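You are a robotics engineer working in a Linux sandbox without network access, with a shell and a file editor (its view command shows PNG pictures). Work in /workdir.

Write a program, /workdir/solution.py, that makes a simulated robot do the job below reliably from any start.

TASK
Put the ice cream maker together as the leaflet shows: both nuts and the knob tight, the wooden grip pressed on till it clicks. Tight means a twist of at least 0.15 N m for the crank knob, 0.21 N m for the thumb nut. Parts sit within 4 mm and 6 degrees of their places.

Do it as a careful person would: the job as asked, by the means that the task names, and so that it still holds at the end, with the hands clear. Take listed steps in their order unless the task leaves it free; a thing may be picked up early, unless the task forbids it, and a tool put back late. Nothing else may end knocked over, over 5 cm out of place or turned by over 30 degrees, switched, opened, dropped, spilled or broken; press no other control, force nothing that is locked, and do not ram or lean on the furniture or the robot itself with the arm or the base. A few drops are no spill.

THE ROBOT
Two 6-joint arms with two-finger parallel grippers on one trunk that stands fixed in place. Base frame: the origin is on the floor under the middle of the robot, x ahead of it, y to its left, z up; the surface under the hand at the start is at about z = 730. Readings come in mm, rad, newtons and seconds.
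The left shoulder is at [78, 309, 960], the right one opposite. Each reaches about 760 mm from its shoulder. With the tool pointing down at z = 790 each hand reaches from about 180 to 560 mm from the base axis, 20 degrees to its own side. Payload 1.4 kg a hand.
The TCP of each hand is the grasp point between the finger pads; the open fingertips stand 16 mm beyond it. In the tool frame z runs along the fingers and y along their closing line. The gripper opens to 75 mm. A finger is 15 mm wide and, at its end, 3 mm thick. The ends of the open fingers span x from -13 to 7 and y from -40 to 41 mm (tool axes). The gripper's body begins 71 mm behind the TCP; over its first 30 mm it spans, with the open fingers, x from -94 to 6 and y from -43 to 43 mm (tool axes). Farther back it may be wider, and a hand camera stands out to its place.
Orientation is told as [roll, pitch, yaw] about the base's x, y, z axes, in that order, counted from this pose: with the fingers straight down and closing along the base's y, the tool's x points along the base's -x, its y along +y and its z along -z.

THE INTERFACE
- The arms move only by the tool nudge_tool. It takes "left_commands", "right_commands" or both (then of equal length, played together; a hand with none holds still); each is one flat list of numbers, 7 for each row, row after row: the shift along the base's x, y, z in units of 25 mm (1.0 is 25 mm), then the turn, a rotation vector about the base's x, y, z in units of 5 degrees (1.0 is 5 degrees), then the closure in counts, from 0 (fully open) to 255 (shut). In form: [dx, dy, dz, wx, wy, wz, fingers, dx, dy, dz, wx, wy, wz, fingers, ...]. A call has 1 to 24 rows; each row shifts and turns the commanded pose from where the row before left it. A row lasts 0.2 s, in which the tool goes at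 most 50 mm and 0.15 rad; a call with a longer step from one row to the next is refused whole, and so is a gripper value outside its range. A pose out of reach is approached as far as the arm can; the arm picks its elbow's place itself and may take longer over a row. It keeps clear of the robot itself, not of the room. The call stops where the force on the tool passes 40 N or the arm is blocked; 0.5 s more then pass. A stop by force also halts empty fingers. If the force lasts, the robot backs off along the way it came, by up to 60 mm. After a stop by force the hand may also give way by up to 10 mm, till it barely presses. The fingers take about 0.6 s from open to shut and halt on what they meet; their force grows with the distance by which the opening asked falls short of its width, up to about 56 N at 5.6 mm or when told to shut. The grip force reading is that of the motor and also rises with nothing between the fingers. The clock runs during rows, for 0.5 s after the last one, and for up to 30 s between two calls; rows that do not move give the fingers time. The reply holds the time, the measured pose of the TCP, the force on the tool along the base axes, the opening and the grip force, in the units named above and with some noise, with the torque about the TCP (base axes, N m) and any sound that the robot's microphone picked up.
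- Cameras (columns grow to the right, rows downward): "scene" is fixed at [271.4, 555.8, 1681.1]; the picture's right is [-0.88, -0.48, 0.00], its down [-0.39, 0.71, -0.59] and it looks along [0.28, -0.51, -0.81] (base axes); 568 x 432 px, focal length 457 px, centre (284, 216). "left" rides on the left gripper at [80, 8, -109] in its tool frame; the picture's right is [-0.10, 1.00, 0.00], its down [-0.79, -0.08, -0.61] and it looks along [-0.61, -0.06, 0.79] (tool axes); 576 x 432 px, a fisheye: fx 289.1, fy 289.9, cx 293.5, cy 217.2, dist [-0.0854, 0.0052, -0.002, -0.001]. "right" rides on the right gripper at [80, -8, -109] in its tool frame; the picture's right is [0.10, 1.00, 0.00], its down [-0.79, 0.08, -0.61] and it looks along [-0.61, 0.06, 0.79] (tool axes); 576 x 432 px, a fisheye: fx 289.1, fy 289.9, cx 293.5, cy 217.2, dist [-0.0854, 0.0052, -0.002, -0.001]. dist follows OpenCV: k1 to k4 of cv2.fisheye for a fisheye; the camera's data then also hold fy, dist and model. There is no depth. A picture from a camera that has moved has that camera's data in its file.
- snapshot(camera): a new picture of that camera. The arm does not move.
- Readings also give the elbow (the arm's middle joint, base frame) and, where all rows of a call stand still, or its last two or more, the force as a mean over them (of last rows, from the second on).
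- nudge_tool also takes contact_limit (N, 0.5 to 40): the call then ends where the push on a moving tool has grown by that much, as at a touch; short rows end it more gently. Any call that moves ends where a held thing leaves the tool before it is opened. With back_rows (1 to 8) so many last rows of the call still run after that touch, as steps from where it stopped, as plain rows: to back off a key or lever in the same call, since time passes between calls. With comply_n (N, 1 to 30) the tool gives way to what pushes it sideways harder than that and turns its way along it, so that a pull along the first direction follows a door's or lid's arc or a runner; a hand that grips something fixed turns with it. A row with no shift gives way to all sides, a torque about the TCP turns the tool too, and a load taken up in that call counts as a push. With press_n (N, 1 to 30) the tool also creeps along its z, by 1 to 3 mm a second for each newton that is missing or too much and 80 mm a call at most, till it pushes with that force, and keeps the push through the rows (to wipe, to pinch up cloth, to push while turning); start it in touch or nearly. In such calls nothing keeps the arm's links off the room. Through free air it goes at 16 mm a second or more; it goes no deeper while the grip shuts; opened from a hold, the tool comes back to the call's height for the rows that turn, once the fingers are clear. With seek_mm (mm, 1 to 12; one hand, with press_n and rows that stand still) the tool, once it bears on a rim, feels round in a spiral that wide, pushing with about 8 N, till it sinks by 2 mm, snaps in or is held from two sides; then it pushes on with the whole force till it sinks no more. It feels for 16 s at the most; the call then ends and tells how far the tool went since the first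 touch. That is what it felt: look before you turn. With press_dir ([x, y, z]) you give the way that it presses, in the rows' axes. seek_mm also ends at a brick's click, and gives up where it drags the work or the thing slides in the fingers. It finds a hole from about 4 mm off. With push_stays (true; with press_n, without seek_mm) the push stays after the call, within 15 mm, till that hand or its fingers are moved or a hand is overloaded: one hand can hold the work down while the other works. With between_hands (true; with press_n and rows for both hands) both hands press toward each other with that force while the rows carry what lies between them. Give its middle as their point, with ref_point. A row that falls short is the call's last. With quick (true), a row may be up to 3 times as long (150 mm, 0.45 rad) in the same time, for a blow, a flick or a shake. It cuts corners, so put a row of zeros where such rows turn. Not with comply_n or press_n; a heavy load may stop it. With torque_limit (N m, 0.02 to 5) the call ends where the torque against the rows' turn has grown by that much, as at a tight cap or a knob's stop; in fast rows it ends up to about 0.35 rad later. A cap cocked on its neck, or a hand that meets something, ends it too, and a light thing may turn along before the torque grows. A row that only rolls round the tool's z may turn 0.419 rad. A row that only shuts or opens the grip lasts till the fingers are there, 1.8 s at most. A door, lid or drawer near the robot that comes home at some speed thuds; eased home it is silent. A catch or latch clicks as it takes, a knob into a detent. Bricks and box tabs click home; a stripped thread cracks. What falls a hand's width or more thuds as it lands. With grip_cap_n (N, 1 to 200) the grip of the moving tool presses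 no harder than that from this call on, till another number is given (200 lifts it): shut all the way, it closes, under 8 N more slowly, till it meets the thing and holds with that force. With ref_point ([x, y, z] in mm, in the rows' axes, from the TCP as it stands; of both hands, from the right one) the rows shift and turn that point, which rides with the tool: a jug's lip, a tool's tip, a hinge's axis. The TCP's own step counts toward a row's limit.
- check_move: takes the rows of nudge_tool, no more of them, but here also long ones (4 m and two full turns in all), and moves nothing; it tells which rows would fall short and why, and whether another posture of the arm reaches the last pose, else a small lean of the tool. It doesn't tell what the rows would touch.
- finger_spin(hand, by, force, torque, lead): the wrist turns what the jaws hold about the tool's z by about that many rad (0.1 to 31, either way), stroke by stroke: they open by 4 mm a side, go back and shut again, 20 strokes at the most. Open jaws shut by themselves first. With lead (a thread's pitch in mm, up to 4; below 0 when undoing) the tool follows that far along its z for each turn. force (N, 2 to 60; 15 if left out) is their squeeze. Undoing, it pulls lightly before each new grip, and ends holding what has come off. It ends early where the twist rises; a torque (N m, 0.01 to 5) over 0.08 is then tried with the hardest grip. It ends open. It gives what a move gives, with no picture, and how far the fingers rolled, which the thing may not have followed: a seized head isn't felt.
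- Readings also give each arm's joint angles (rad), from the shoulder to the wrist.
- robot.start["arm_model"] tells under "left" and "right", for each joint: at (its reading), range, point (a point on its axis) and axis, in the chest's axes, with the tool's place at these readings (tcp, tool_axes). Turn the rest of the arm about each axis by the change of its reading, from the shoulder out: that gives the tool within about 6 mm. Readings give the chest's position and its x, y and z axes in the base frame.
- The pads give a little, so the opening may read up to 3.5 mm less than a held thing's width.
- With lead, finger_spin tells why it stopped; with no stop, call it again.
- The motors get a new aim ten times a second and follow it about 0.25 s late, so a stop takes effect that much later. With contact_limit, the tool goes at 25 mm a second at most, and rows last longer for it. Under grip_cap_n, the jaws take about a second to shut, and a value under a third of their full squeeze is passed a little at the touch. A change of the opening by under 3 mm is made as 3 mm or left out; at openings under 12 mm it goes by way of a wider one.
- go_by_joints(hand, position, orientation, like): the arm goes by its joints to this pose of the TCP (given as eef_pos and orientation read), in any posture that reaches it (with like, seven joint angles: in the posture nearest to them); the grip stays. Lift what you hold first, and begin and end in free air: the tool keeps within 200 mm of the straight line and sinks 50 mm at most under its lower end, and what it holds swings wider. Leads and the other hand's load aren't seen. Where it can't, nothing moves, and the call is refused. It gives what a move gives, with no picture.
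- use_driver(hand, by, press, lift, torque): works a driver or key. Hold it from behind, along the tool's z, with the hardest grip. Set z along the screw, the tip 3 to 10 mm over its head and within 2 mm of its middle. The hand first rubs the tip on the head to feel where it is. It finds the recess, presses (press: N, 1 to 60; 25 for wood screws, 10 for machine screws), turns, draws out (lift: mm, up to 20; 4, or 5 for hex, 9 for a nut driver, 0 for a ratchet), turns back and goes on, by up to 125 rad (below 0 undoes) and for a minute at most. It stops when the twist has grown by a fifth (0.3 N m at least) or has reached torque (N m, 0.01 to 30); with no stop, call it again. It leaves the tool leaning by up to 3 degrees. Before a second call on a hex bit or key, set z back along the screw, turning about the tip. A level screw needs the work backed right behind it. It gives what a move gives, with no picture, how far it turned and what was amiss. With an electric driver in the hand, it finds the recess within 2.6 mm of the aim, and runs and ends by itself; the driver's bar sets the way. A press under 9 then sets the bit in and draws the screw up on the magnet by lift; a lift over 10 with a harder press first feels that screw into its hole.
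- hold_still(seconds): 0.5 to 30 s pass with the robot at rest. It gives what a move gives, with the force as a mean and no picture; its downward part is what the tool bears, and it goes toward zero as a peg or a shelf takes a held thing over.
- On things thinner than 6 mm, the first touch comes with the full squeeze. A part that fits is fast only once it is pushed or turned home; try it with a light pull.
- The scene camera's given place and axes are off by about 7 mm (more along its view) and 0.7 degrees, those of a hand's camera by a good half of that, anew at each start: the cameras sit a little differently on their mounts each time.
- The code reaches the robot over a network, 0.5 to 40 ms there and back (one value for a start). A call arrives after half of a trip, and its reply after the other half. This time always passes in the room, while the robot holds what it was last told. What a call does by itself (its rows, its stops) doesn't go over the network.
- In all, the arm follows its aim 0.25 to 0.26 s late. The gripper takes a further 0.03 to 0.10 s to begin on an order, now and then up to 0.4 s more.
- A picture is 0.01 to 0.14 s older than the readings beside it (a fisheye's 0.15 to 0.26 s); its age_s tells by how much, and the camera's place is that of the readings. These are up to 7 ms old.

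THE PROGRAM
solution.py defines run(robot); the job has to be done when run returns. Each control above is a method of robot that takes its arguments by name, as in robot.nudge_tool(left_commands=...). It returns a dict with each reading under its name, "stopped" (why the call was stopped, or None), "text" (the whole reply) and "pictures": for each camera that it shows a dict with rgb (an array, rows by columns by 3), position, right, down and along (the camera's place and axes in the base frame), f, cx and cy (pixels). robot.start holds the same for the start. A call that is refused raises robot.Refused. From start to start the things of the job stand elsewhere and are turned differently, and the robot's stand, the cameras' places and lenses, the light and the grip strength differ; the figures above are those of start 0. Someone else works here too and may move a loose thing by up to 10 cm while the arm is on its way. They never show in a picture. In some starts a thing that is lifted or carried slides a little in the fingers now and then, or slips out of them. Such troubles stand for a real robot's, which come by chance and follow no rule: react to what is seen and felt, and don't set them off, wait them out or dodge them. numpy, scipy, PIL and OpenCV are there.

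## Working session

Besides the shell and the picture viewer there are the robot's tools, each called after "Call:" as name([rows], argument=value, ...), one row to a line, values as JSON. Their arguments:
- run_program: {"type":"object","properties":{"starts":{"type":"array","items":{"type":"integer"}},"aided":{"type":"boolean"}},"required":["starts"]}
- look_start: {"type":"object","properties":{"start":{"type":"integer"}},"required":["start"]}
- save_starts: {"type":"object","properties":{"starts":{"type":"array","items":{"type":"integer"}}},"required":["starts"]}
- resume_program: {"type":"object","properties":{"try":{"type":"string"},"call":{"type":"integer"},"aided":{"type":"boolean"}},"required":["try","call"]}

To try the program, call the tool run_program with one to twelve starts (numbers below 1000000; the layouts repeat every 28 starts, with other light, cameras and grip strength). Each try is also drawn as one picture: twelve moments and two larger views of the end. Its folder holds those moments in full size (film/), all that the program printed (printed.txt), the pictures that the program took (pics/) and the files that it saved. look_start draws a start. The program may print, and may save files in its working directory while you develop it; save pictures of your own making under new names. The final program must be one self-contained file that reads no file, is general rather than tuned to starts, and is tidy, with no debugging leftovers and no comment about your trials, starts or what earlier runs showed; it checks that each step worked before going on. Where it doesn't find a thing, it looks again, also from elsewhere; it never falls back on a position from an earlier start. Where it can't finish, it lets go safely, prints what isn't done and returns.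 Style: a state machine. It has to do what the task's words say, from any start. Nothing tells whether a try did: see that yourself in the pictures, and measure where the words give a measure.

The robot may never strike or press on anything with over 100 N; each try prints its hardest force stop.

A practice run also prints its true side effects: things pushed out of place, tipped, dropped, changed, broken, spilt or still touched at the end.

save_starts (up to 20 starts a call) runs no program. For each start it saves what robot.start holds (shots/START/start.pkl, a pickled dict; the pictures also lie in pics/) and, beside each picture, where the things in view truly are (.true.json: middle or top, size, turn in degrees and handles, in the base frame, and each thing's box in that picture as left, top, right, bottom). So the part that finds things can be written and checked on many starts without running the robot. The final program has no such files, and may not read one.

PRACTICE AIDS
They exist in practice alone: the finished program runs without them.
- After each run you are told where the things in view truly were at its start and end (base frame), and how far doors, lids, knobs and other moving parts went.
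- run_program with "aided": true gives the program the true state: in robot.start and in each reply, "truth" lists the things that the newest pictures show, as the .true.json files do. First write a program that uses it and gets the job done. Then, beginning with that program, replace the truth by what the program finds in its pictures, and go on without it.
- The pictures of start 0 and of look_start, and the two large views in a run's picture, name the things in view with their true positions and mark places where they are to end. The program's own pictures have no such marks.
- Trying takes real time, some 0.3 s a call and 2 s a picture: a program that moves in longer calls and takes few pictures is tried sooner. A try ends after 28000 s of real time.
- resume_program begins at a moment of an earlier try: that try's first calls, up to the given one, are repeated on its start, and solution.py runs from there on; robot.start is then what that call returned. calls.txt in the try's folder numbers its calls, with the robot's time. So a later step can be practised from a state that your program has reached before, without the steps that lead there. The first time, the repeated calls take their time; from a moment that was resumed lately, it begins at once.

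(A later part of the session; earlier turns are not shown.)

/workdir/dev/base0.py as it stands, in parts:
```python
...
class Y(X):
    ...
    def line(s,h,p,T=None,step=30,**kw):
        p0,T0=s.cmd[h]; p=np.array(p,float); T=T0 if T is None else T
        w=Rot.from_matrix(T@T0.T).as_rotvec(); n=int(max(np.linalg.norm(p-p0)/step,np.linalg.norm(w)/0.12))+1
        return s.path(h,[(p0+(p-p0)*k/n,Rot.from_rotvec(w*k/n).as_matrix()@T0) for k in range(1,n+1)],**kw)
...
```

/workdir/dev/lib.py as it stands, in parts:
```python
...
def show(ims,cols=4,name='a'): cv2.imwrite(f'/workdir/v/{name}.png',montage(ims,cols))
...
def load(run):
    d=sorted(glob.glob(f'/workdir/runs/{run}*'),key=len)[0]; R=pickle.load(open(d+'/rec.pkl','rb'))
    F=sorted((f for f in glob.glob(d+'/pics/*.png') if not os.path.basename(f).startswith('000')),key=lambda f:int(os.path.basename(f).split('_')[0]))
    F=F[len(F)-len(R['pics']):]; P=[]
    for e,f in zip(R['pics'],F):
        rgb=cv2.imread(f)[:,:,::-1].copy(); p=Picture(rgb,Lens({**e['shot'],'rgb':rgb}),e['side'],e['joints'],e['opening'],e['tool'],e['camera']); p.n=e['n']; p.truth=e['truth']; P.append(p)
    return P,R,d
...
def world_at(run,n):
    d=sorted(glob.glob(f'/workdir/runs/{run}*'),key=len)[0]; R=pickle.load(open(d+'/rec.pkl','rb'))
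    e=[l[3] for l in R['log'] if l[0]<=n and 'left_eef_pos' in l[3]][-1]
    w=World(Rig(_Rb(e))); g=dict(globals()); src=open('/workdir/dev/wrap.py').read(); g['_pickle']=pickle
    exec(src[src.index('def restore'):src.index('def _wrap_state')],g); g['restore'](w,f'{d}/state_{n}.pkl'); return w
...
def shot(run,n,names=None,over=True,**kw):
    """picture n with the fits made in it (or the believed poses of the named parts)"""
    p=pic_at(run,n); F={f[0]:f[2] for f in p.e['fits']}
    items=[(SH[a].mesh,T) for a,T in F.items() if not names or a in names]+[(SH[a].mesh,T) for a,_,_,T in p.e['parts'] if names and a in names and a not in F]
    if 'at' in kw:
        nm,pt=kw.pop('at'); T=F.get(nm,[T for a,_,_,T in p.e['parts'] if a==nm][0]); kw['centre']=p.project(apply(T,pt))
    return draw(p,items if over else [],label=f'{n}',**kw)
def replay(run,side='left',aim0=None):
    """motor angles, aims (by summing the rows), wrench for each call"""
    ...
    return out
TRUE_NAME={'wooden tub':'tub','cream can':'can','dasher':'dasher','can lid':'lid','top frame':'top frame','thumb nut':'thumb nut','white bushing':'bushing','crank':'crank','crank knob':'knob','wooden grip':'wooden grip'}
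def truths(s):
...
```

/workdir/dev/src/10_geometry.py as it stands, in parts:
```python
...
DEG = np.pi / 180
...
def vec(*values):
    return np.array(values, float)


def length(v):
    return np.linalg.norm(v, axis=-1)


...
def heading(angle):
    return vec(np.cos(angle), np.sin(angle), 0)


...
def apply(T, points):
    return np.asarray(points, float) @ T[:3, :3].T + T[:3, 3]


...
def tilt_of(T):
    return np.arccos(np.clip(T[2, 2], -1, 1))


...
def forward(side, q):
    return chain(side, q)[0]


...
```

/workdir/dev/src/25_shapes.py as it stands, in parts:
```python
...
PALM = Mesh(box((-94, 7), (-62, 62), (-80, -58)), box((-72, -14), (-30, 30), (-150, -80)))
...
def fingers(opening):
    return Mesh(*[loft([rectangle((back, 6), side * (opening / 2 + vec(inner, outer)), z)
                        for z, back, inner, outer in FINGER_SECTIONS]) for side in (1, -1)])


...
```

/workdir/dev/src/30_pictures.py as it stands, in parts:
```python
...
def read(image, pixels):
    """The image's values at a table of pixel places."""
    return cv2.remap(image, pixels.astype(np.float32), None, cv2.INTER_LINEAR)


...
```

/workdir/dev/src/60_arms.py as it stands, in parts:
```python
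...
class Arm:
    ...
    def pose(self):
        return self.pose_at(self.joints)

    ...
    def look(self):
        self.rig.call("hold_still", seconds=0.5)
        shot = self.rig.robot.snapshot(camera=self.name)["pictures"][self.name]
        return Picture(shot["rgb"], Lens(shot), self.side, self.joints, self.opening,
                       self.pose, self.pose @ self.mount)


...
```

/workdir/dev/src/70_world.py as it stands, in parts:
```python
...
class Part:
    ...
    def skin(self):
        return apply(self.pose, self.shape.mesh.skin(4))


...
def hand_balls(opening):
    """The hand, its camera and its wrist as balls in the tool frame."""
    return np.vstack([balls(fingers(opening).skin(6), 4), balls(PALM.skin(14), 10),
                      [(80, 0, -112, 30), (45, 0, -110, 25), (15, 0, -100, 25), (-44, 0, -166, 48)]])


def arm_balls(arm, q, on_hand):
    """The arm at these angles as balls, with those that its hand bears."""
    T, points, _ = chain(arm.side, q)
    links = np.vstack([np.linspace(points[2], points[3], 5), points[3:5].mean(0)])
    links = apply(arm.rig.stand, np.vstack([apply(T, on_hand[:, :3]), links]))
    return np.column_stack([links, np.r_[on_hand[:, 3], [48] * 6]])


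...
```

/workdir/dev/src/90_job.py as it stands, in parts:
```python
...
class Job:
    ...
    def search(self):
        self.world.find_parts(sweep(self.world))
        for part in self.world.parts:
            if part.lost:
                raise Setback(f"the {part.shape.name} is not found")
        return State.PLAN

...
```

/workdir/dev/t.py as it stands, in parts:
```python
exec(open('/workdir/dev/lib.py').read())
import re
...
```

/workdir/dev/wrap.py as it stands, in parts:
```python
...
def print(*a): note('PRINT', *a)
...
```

```bash
cd /workdir; cat > dev/t1.py <<'E'
exec(open('/workdir/dev/lib.py').read())
import re
O=pickle.load(open('runs/038_start5/body.pkl','rb'))
class A: pass
rig=A(); rig.stand=pose(); data=[]
for s,Q,t in O:
    a=A(); a.side=s; a.rig=rig
    m=re.search(r'row (\d+): ([^;]*); short by ([\d.]+) mm',t)
    if t.startswith('REF'): print(t[:100]); continue
    k=int(m[1])-2 if m else len(Q)
    if m and 'body' not in m[2]: print(m[2]); continue
    data.append((s,Q,k,float(m[3]) if m else 0))
pickle.dump(data,open('dev/body.pkl','wb'))
print(len(data),sum(d[2]<len(d[1]) for d in data),sum(d[2]<=0 for d in data))
im=np.full((700,1400,3),255,np.uint8)
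for s,Q,k,sh in data:
    if k>=len(Q) or k<=0: continue
    a=A(); a.side=s; a.rig=rig; q=Q[k]+(Q[k-1]-Q[k])*min(sh/15,1)
    T=forward(s,q); cam=apply(T,(80,0,-112)); B=arm_balls(a,q,hand_balls(75))
    col=(0,0,255) if cam[2]<830 else (0,160,0) if cam[2]<950 else (255,0,0)
    px=lambda p:(int(700-p[1]*s),int(500-p[0]))
    cv2.line(im,px(T[:3,3]),px(cam),col,1); cv2.circle(im,px(cam),4,col,-1); cv2.putText(im,'%d/%d'%(T[2,3],cam[2]),px(T[:3,3]),0,0.3,(0,0,0))
for x in range(-100,401,100): cv2.line(im,(0,500-x),(1400,500-x),(220,220,220)); cv2.putText(im,str(x),(0,500-x),0,0.4,(0,0,0))
for y in range(-600,701,100): cv2.line(im,(700-y,0),(700-y,700),(220,220,220)); cv2.putText(im,str(y),(700-y,690),0,0.4,(0,0,0))
cv2.imwrite('v/a.png',im[100:,:1050])
E
python3 dev/t1.py
```

```text
the arm would meet the other arm
the arm would meet the other arm
the arm would meet the other arm
the arm would meet the other arm
the arm would meet the other arm
the arm would meet the other arm
the arm would meet the other arm
the arm would meet the other arm
the arm would meet the other arm
the arm would meet the other arm
the arm would meet the other arm
the arm would meet the other arm
the arm would meet the other arm
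the arm would meet the other arm
the arm would meet the other arm
the arm would meet the other arm
the arm would meet the other arm
the arm would meet the other arm
the arm would meet the other arm
the arm would meet the other arm
the arm would meet the other arm
the arm would meet the other arm
the arm would meet the other arm
the arm would meet the other arm
the arm would meet the other arm
the arm would meet the other arm
the arm would meet the other arm
the arm would meet the other arm
the arm would meet the other arm
247 102 2
```

View /workdir/v/a.png

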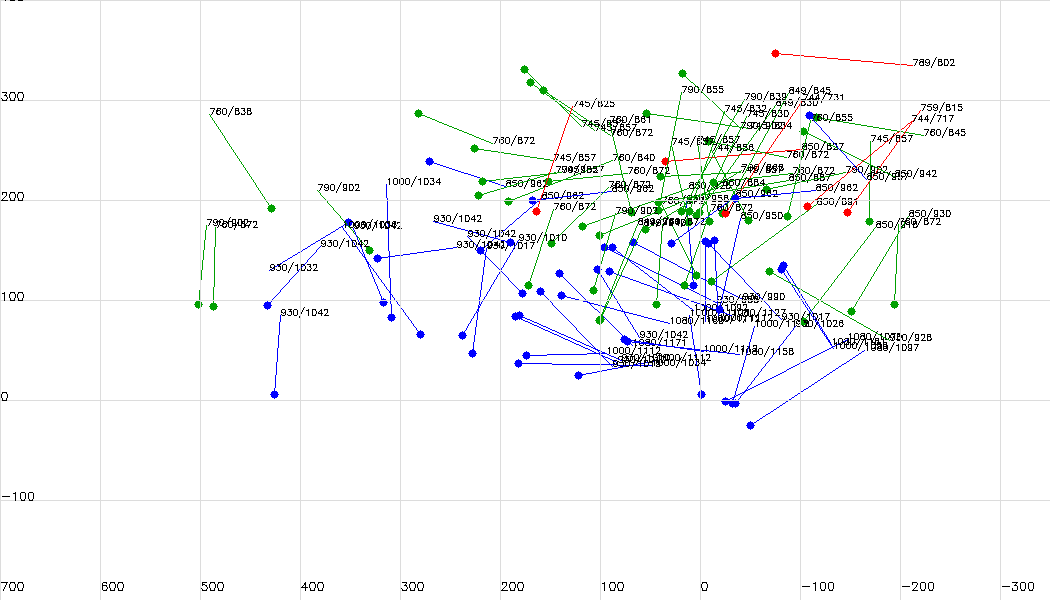

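```bash
cd /workdir; cat > dev/t1.py <<'E'
exec(open('/workdir/dev/lib.py').read())
from scipy.optimize import least_squares
data=pickle.load(open('dev/body.pkl','rb'))
class A: pass
rig=A(); rig.stand=pose(); edge=[]; free=[]
def B(s,q):
    a=A(); a.side=s; a.rig=rig; b=arm_balls(a,q,hand_balls(75)); b[:,1]*=s; return b
for s,Q,k,sh in data:
    if 0<k<len(Q): edge.append(B(s,Q[k]+(Q[k-1]-Q[k])*min(sh/15,1)))
    if k>0: free.append(B(s,Q[min(k,len(Q))-1]))
edge=np.array(edge); free=np.array(free)
def sdbox(P,lo,hi):
    d=np.maximum(vec(*lo)-P,P-vec(*hi)); return length(np.maximum(d,0))+np.minimum(d.max(-1),0)
def parts(b,p):
    P=b[...,:3]; x1,y1,z0,z1,px,pr,br,bz=p
    cyl=lambda x,y,r,z: (lambda d,e: np.hypot(np.maximum(d,0),np.maximum(e,0))+np.minimum(np.maximum(d,e),0))(length(P[...,:2]-(x,y))-r,np.maximum(P[...,2]-z,z1-P[...,2]))
    return np.stack([sdbox(P,(-200,-y1,z0),(x1,y1,z1)),cyl(px,0,pr,2000),cyl(60,300,br,bz),cyl(60,-300,br,bz)],-1)-b[...,3:]
best=None
for z0 in (800,840,870):
  for y1 in (400,480):
    r=least_squares(lambda p:np.r_[parts(edge,p).min((1,2)),np.minimum(parts(free,p).min((1,2)),0)],vec(150,y1,z0,895,-40,70,60,1000),loss='soft_l1',f_scale=5)
    if best is None or r.cost<best.cost: best=r
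p=best.x; print(p,best.cost); G=parts(edge,p); g=G.min((1,2)); print(np.percentile(g,[0,10,50,90,97,100]))
n=len(fingers(75).skin(6)); m=len(PALM.skin(14))
for i in np.argsort(-g)[:14]:
    k,w=np.unravel_index(G[i].argmin(),G[i].shape); print(round(g[i]),'shape',w,'ball','finger' if k<n else 'palm' if k<n+m else k-n-m,edge[i,k].round(),'cam',edge[i,n+m,:3].round(),'wrist',edge[i,n+m+3,:3].round())
print(np.bincount(G.min(1).argmin(1)))
E
python3 dev/t1.py
```

```text
[ 158.88  425.16  796.7   842.04  -63.32   37.01   52.05 1002.05] 1187.909836566294
[-16.55  -5.17   0.66   7.18  10.77  12.82]
13 shape 0 ball 8 [200. -35. 887.  48.] cam [347. -76. 802.] wrist [227. -99. 861.]
12 shape 2 ball finger [ 94. 240. 976.   4.] cam [ 141.  322. 1042.] wrist [ 159.  200. 1096.]
11 shape 0 ball finger [ 168. -122.  854.    4.] cam [ 285. -110.  957.] wrist [ 159. -123. 1005.]
11 shape 0 ball finger [ 171. -182.  851.    4.] cam [ 269. -103.  943.] wrist [ 175. -171. 1013.]
10 shape 2 ball 0 [  98.  317. 1042.   30.] cam [  98.  317. 1042.] wrist [ 213.  363. 1096.]
10 shape 0 ball finger [168. -80. 852.   4.] cam [197.  42. 888.] wrist [ 177.  -25. 1004.]
10 shape 0 ball finger [169. -29. 852.   4.] cam [164. 100. 885.] wrist [ 180.   41. 1005.]
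9 shape 0 ball 8 [211. -10. 864.  48.] cam [ 193. -108.  717.] wrist [242. -72. 838.]
8 shape 0 ball finger [169.   5. 848.   4.] cam [174. 118. 928.] wrist [ 197.   21. 1021.]
7 shape 0 ball finger [ 170. -115.  843.    4.] cam [  78. -103.  919.] wrist [191. -73. 987.]
7 shape 2 ball palm [ 85. 364. 969.  10.] cam [ 178.  352. 1032.] wrist [  67.  405. 1088.]
7 shape 0 ball finger [170.  50. 845.   4.] cam [114.   6. 958.] wrist [ 212.   88. 1004.]
7 shape 1 ball palm [ -15.   24. 1158.   10.] cam [ 126.  141. 1172.] wrist [  17.  105. 1243.]
7 shape 0 ball finger [ 168. -149.  848.    4.] cam [118. -11. 892.] wrist [ 193.  -36. 1001.]
[63 26 11]
```

```bash
cd /workdir; for s in 1 2 3 5 7 8 10 22; do echo -n "$s: "; awk '/FETCH/{name=$4} /INSERT/{printf " | %s:", name; on=1} /lower from/{if(on) printf " %s", $7} /CHECK|SCREW|PRESS|RECOVER/{on=0}' runs/037_start$s/notes.txt; echo; done; cat > dev/t1.py <<'E'
exec(open('/workdir/dev/lib.py').read())
P,R,d=load('037_start2'); E={n:e for n,_,_,e in R['log']}
for p,e in zip(P,R['pics']):
    if 875<p.n<1070:
        c=[t for t in p.truth if t['name']=='crank'][0]; dd=[t for t in p.truth if t['name']=='dasher'][0]
        hub=vec(*c['centre'])-35.1*heading(c['yaw']*DEG); T=[f[2] for f in e['fits'] if f[0]=='crank'][-1]; D=[x[3] for x in e['parts'] if x[0]=='dasher'][0]
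        print(p.n,(hub-dd['centre'])[:2].round(1),c['centre'][2]-18-948.4,c['yaw']-dd['yaw']+270,c.get('tilt'),'| believed',(T[:3,3]-apply(D,(0,0,202.4))).round(1),round(tilt_of(T)/DEG,1))
show([shot('037_start2',n,['dasher'],at=('dasher',(0,0,212)),half=40,size=400,over=o) for n in (810,827) for o in (0,)]+[shot('037_start2',890,['crank','dasher'],at=('dasher',(0,0,212)),half=60,size=400,over=0)],3)
E
python3 dev/t1.py
```

```text
1:  | can: 0.2 | dasher: -1.3 | lid: -1.3 | top: -0.2 | thumb: 9.7 8.2 | thumb: 5.0 8.8
2:  | can: -0.2 | dasher: -1.1 | lid: -0.6 | top: -1.3 | thumb: 8.6 8.8 11.1 10.9 10.9 9.5 9.0 | thumb: 10.5 9.3 | bushing: -2.0 | crank: 11.8 11.5 12.7 13.4 11.7 12.4 12.5 12.3 12.0 12.7 12.7 11.9 11.9 12.4 12.5 12.8 12.1 12.7 12.1 11.9 12.5
3:  | can: -0.1 | dasher: -1.6 | lid: -1.1 | top: 36.7 37.5 37.0 37.0 37.1 37.6 37.4 37.0 37.6 37.9 39.0 0.7 | thumb: 8.8 8.1 | thumb: 8.9 8.6 8.5 | bushing: -1.5 | crank: 11.8 9.2 11.7 11.8 8.8 0.2 | knob: 8.0 10.1 9.8 9.7 6.6 | wooden: 11.3 9.1 -0.1
5:  | can: 0.0 | dasher: -1.9 | lid: -1.0
7:  | can: 0.1 | dasher: -1.7 | lid: -1.0 | top: 57.7 48.4 48.4 -0.7 | thumb: 7.7 8.9 | thumb: 7.7 11.9 12.4 12.5 10.1 10.0 12.7 12.7 12.6 12.5 12.7 12.8 11.2 13.3 13.8 12.2 10.1 12.6 12.2 12.9 12.9 12.7 | thumb: 10.1 10.1 8.0 | bushing: -1.0 | crank: 20.0 -0.6 | knob: 10.1 10.5 6.7 | wooden: -0.4
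8:  | can: -0.2 | dasher: -0.9 | lid: -0.7 | top: -0.6 | thumb: 9.5 8.4 | thumb: 9.2 8.4
10:  | can: -0.7 | dasher: -0.7 | lid: -1.2 | top: -0.5 | thumb: 9.1 8.4 | thumb: 9.7 8.8 | bushing: 0.1 | crank: 11.9 10.4 13.6 2.6 | knob: 9.9 9.2 | wooden: 0.1
22:  | can: 0.4 | dasher: -0.4 | lid: -0.7 | top: -0.4 | thumb: 9.0 8.2 | thumb: 10.1 7.8 | bushing: -1.1 | crank: 22.8 12.8 0.1 | knob: 9.9 7.2 | wooden: 0.9
876 [-2.5 -3.6] 38.60000000000002 -3.0 1 | believed [-2.  -3.2 38.5] 1.4
881 [-0.   1.5] 27.600000000000023 -1.0 1 | believed [-0.8 -0.  28.2] 4.5
890 [-0.   1.5] 13.600000000000023 -1.0 5 | believed [-0.7 -0.8 16.6] 2.8
898 [-0.   2.5] 14.600000000000023 -1.0 2 | believed [-0.5 -0.1 17.6] 0.3
906 [1.1 1.6] 13.600000000000023 5.0 2 | believed [ 0.7  1.4 16.8] 0.1
915 [-1.5  2.1] 16.600000000000023 -7.0 2 | believed [-2.9  0.3 19.1] 0.7
925 [1.  2.5] 12.600000000000023 -1.0 2 | believed [ 0.4  0.6 15.4] 0.2
934 [1.9 1.6] 13.600000000000023 11.0 2 | believed [ 0.4 -0.6 15.5] 1.3
943 [1.7 1.7] 13.600000000000023 -12.0 2 | believed [ 0.8  0.4 15.8] 0.4
953 [2.  1.5] 15.600000000000023 0.0 2 | believed [ 0.7  0.5 17.5] 0.3
963 [1.  1.5] 12.600000000000023 0.0 2 | believed [ 0.4  1.8 15.8] 0.3
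972 [1.1 1.6] 13.600000000000023 6.0 1 | believed [ 0.4 -0.4 15.3] 0.8
982 [0.5 2.1] 12.600000000000023 -5.0 2 | believed [-0.6  0.4 15.4] 0.1
992 [2.  1.5] 14.600000000000023 1.0 2 | believed [ 1.3  1.1 16.3] 0.7
1002 [0.9 1.6] 13.600000000000023 13.0 2 | believed [-0.9 -0.2 16.2] 0.6
1011 [0.7 0.7] 14.600000000000023 -11.0 3 | believed [-0.9 -0.1 17.5] 0.2
1020 [1.  2.5] 13.600000000000023 1.0 2 | believed [ 0.3  1.8 16.8] 0.1
1029 [1.  2.5] 15.600000000000023 1.0 1 | believed [ 0.2  0.6 17.2] 0.6
1039 [1.1 1.6] 12.600000000000023 7.0 2 | believed [ 0.4  0.2 15.5] 0.3
1048 [1.5 1.1] 12.600000000000023 -5.0 1 | believed [ 0.   0.2 14.5] 1.5
1058 [1.  2.5] 12.600000000000023 1.0 3 | believed [-0.5  0.4 15.3] 0.4
1067 [ 2.9 -0.4] 12.600000000000023 14.0 2 | believed [ 1.7 -2.5 14.4] 0.8
```

View /workdir/v/a.png

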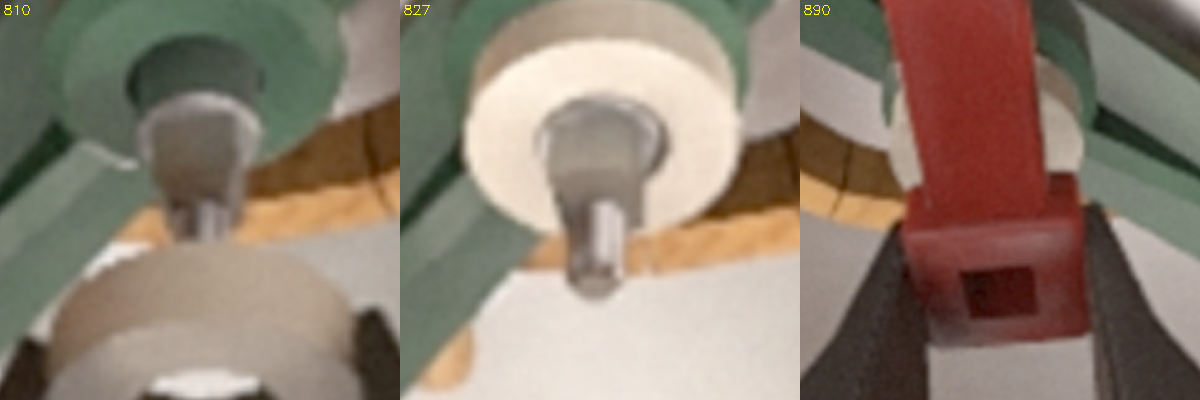

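```bash
cd /workdir; cat > dev/t1.py <<'E'
import pickle,glob,re,numpy as np
for s in (1,2,3,7,8,10,22):
    R=pickle.load(open(f'/workdir/runs/037_start{s}/rec.pkl','rb')); E={n:e for n,_,_,e in R['log']}; L=open(f'/workdir/runs/037_start{s}/notes.txt').read().split('\n'); rolls=[]; name=''
    for l in L:
        m=re.match(r'\[(\d+) \d+s\] +(\S+)(.*)',l)
        if not m: continue
        if m[2]=='FETCH': name=m[3].split()[0]
        if m[2]=='roll':
            e=E[int(m[1])]
            if e['left_gripper_force']>10: rolls.append((e['left_torque'][2],e['left_gripper_force'],e['left_gripper_width']))
        if m[2] in('CHECK','RECOVER') and rolls:
            r=np.array(rolls); hard=r[:,1]>r[:,1].min()*1.25
            print(s,name,m[2][:3],len(r),'idle %.2f sd %.3f'%(np.median(r[:len(r)//2,0]),r[1:len(r)//2,0].std()),'F',round(r[1:,1].min()) if len(r)>1 else 0,round(r[:,1].max()),' '.join(('%d'%round(100*t))+('*' if h else '') for (t,f,w),h in zip(r[-14:],hard[-14:]))); rolls=[]
E
python3 dev/t1.py 2>/dev/null
```

```text
1 thumb CHE 36 idle 0.05 sd 0.025 F 29 50 7 7 4 5 2 6 1 2 5 3 2 -2 32 46*
1 thumb REC 69 idle 0.02 sd 0.026 F 29 35 3 -4 1 3 1 4 4 4 4 3 3 3 2 0
1 thumb REC 68 idle 0.03 sd 0.019 F 32 35 5 3 2 -1 4 2 -1 2 0 2 2 4 2 2
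1 thumb REC 68 idle 0.04 sd 0.024 F 29 34 2 3 1 3 0 2 1 5 2 1 4 2 1 2
1 thumb REC 68 idle 0.02 sd 0.022 F 29 34 2 3 2 0 2 3 1 1 5 5 2 3 3 1
2 thumb CHE 38 idle 0.04 sd 0.021 F 29 50 4 7 4 10 1 8 3 6 2 6 4 7 34 42*
2 thumb CHE 43 idle 0.05 sd 0.028 F 26 51 2* 4 1* 3* 1* 5* 4* 17 25* 22* 15* 24* 30* 49*
3 thumb CHE 36 idle 0.04 sd 0.027 F 30 51 4 5 6 10 5 4 2 4 6 4 3 9 32 40*
3 thumb CHE 50 idle 0.04 sd 0.028 F 30 51 30 36* 34* 25* 18* 11* 29 36* 37* 24* 22* 10* 33 39*
3 knob CHE 36 idle 0.06 sd 0.018 F 29 50 9 4 7 1 3 7 5 4 5 6 4 6 30 35*
7 thumb CHE 36 idle 0.06 sd 0.027 F 30 50 1 7 8 4 6 4 1 2 5 6 10 2 33 45*
7 thumb CHE 36 idle 0.04 sd 0.018 F 29 51 5 7 6 6 7 2 2 9 5 3 3 4 35 47*
7 knob CHE 36 idle 0.06 sd 0.018 F 29 50 2 6 1 7 5 5 4 3 -1 4 7 8 26 37*
8 thumb CHE 38 idle 0.05 sd 0.019 F 30 51 0 3 7 7 1 -3 3 3 -1 11 15 12 18 38*
8 thumb REC 36 idle 0.06 sd 0.023 F 29 35 2 5 3 4 5 1 5 4 6 5 0 13 11 7
8 thumb REC 11 idle 0.14 sd 0.018 F 27 32 8 13 17 17 14 13 12 13 12 17 9
8 thumb REC 1 idle nan sd nan F 0 26 3
8 thumb REC 21 idle 0.18 sd 0.048 F 30 49 21 18 22 11 17 22 21 19 18 26 18 25 23 22
8 thumb REC 1 idle nan sd nan F 0 32 11
10 thumb CHE 36 idle 0.05 sd 0.023 F 30 56 3 5 6 6 6 6 5 9 9 -1 5 5 30 47*
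10 thumb CHE 36 idle 0.06 sd 0.021 F 30 56 5 10 5 7 5 7 5 3 5 10 5 6 19 41*
10 knob CHE 36 idle 0.05 sd 0.020 F 31 56 7 8 6 8 4 4 3 0 5 4 4 11 29 41*
22 thumb REC 39 idle 0.05 sd 0.018 F 30 59 3 3 6 1 3 4 6 8 5 19 26* 19* 9* 7
22 thumb CHE 22 idle 0.22 sd 0.078 F 34 60 31* 19* 13* 27 35* 41* 38* 29* 23* 23* 9* 33 31* 54*
22 thumb CHE 36 idle 0.04 sd 0.022 F 31 58 8 -2 4 7 6 5 6 4 2 4 5 7 38 44*
22 knob CHE 46 idle 0.04 sd 0.020 F 30 60 9 6 10 3 4 0 2 19 24* 28* 30* 31* 32* 42*
```

```bash
cd /workdir; cat > dev/t1.py <<'E'
exec(open('/workdir/dev/lib.py').read())
import re
def tail(s,k,N):
    run=f'037_start{s}'; L=open(f'/workdir/runs/{run}/notes.txt').read().split('\n'); ends=[int(l[1:].split()[0]) for i,l in enumerate(L) if re.search(r'\] (CHECK|RECOVER)',l) and any(' roll ' in x for x in L[max(0,i-8):i])]
    n1=ends[k]; R=pickle.load(open(f'/workdir/runs/{run}/rec.pkl','rb')); rp={r[0]:r for r in replay(run)}
    for n,name,kw,e in R['log']:
        if n1-N<=n<n1-3:
            if name=='snapshot': print(n,'   truth',[(t['name'][:7],t['centre'][:2],t['yaw']) for t in e['truth'] if t['name']=='wooden tub' or t['name']=='thumb nut' and t['centre'][2]>900]); continue
            if name=='hold_still' or e['left_gripper_width']>35: continue
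            r=rp[n]; print(n,'p',np.round(e['left_eef_pos'],1),'rpy',(np.array(e['left_orientation'])/DEG).round(1),'T',np.round(e['left_torque'],2),'F',np.round(e['left_ft_force']),'w',e['left_gripper_width'],e['left_gripper_force'],'lead6 %.1f'%((r[3]-r[2])[5]/DEG) if r[3] is not None else '')
tail(3,1,42); print(); tail(8,1,22)
E
python3 dev/t1.py 2>&1 | sed 's/  */ /g'
```

```text
806 p [386.1 389. 942.2] rpy [ 1.9 1.2 76.8] T [0.04 0.03 0.06] F [-3. -1. -2.] w 26.5 30.5 lead6 -1.8
807 p [384.4 390.6 942.6] rpy [ 0.3 2.5 16.9] T [0.12 0.01 0.05] F [-2. -1. -3.] w 26.5 30.6 lead6 -1.7
808 p [384.7 393.6 941.9] rpy [ -1.9 2.2 -42.9] T [ 0.17 -0.15 0.03] F [1. 2. 2.] w 26.5 30.8 lead6 -2.0
809 p [386.9 394.8 940.8] rpy [ -2.5 -0.1 -102.8] T [-0.09 -0.19 0.05] F [ 1. 1. -1.] w 26.5 30.3 lead6 -2.1
810 p [386.8 394.9 940.6] rpy [ -2.6 -0.1 -102.6] T [-0.1 -0.23 -0.05] F [-1. 1. -2.] w 26.5 30.6 lead6 -1.1
815 truth [('wooden ', [379.0, 286.0], -93.0), ('thumb n', [385.0, 394.0], -27.0), ('thumb n', [372.0, 178.0], -24.0)]
817 p [388.5 391.1 939.8] rpy [ 1.6 -0.8 136.6] T [ 0.12 -0.11 0.06] F [-1. 0. 1.] w 26.5 31.2 lead6 -1.4
818 p [385.6 388.6 940.9] rpy [ 2. 1.2 76.8] T [ 0.01 -0.14 0.09] F [-3. -1. -2.] w 26.5 30.5 lead6 -1.9
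819 p [386.7 391.5 941.3] rpy [ 0. 1.8 18.6] T [ 0.1 -0.04 0.3 ] F [-3. -2. -2.] w 26.8 32.4 lead6 -3.2
820 p [386.9 391.7 941.3] rpy [ 0.1 1.8 18.4] T [-0.21 -0.1 0.26] F [-2. 0. -1.] w 26.8 50.9 lead6 -3.1
821 p [386.6 391.4 941.3] rpy [-0.2 2.1 16.3] T [-0.03 -0.07 0.36] F [-4. -1. -2.] w 26.8 50.4 lead6 -3.8
822 p [387.2 391.7 941.3] rpy [-0.2 1.8 12.9] T [0.04 0.08 0.34] F [2. 0. 1.] w 26.8 50.4 lead6 -3.4
823 p [386.5 391.3 941.4] rpy [-0.4 2.2 9.2] T [-0.02 -0.03 0.25] F [-3. 0. -2.] w 26.8 50.3 lead6 -3.0
824 p [387.5 391.8 941.4] rpy [-0.3 1.9 5.9] T [0.1 0.07 0.18] F [ 3. 1. -1.] w 26.5 48.1 lead6 -2.7
825 p [387.5 391.4 941.4] rpy [-0.5 2. 2.8] T [0. 0.02 0.11] F [2. 2. 0.] w 26.3 47.4 lead6 -2.4
826 p [387.3 391.3 941.5] rpy [-0.6 2. 2.7] T [-0.03 -0.03 0.14] F [ 0. 1. -2.] w 26.5 31.2 lead6 -2.4
827 p [386.8 391.6 940.9] rpy [ -1.6 0.8 -41.5] T [-0.03 0.1 0.29] F [4. 2. 0.] w 26.8 30.2 lead6 -3.3
828 p [386.8 391.6 940.8] rpy [ -1.5 0.8 -41.8] T [-0.09 -0.01 0.21] F [ 0. 1. -1.] w 26.8 49.7 lead6 -3.1
829 p [386. 391.4 940.9] rpy [ -1.8 0.9 -42.8] T [ 0.19 -0.26 0.36] F [ 0. 0. -0.] w 26.8 50.2 lead6 -4.6
830 p [387.2 391.6 940.8] rpy [ -1.5 0.8 -46. ] T [0.05 0. 0.37] F [3. 1. 1.] w 26.8 50.5 lead6 -3.9
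831 p [387. 391.6 940.5] rpy [ -1.5 0.6 -49.9] T [-0.01 -0.01 0.24] F [0. 0. 0.] w 26.8 50.5 lead6 -3.3
832 p [386.6 391.4 940.7] rpy [ -1.8 0.8 -52.8] T [ 0.17 -0.16 0.22] F [3. 1. 1.] w 26.5 49.5 lead6 -3.3
833 p [386.5 391.4 940.5] rpy [ -2.1 0.4 -56. ] T [ 0.17 -0.18 0.1 ] F [ 2. -1. -0.] w 26.5 49.0 lead6 -2.7
834 p [386.6 391.5 940.5] rpy [ -2. 0.4 -56.1] T [0.02 0.01 0.08] F [ 2. 1. -1.] w 26.5 31.0 lead6 -2.5
835 p [385.4 391.4 939.8] rpy [ -1.9 -1.2 -101. ] T [ 0.02 -0.09 0.33] F [ 2. -1. 0.] w 26.8 32.9 lead6 -4.0
836 p [385.6 390.3 939.6] rpy [ -2. -1.3 -101.1] T [ 0.01 -0.08 0.02] F [-0. -0. 0.] w 26.8 32.6 lead6 -1.0
840 truth [('wooden ', [379.0, 286.0], -94.0), ('thumb n', [386.0, 394.0], -107.0), ('thumb n', [372.0, 179.0], -24.0)]
842 p [387.6 392.5 940.8] rpy [ -1.6 1.1 -33.6] T [-0.06 0.07 0.14] F [-2. -1. -1.] w 26.0 51.0 lead6 -1.3
843 p [387.6 392.5 940.8] rpy [ -1.6 1.1 -33.6] T [-0.03 0.07 0.12] F [-2. -3. -1.] w 26.0 51.1 lead6 -1.3
844 p [387.7 391.5 940.8] rpy [ -1.5 1. -34.3] T [ 0.33 -0.22 0.39] F [ 2. -2. -0.] w 26.0 51.4 lead6 -4.3

711 truth [('wooden ', [357.0, 147.0], 62.0), ('thumb n', [407.0, 242.0], -117.0), ('thumb n', [307.0, 51.0], 137.0)]
713 p [409.5 243.8 942. ] rpy [ 0.1 -1.5 109.1] T [0.02 0.05 0.03] F [-0. -0. 2.] w 26.4 30.6 lead6 -1.0
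714 p [407.5 241. 942.1] rpy [ 1.4 -0.3 49.6] T [-0.02 -0.04 0.04] F [-1. 1. 0.] w 26.4 30.5 lead6 -1.4
715 p [405.3 240.7 943.1] rpy [ 1.4 0.8 -10.6] T [ 0.04 -0.06 0.06] F [-4. 2. -2.] w 26.4 30.8 lead6 -1.3
716 p [405.5 242.8 943.8] rpy [ 0.3 2.2 -70.5] T [-0.06 -0.11 0.05] F [3. 1. 3.] w 26.4 30.5 lead6 -1.6
717 p [407.2 246. 943.6] rpy [ -1.6 1.3 -130.2] T [0.01 0.07 0. ] F [ 2. -1. 1.] w 26.4 31.1 lead6 -1.8
718 p [406.9 245.6 943.4] rpy [ -1.8 1.4 -130.3] T [ 0.04 -0.05 -0.02] F [-1. 1. -1.] w 26.4 30.5 lead6 -0.8
723 truth [('wooden ', [357.0, 147.0], 62.0), ('thumb n', [407.0, 242.0], 3.0), ('thumb n', [307.0, 51.0], 137.0)]
725 p [410.1 243.5 941.6] rpy [ 0.1 -1.5 109.1] T [0.03 0.11 0.04] F [ 2. -0. 1.] w 26.4 30.3 lead6 -0.6
```

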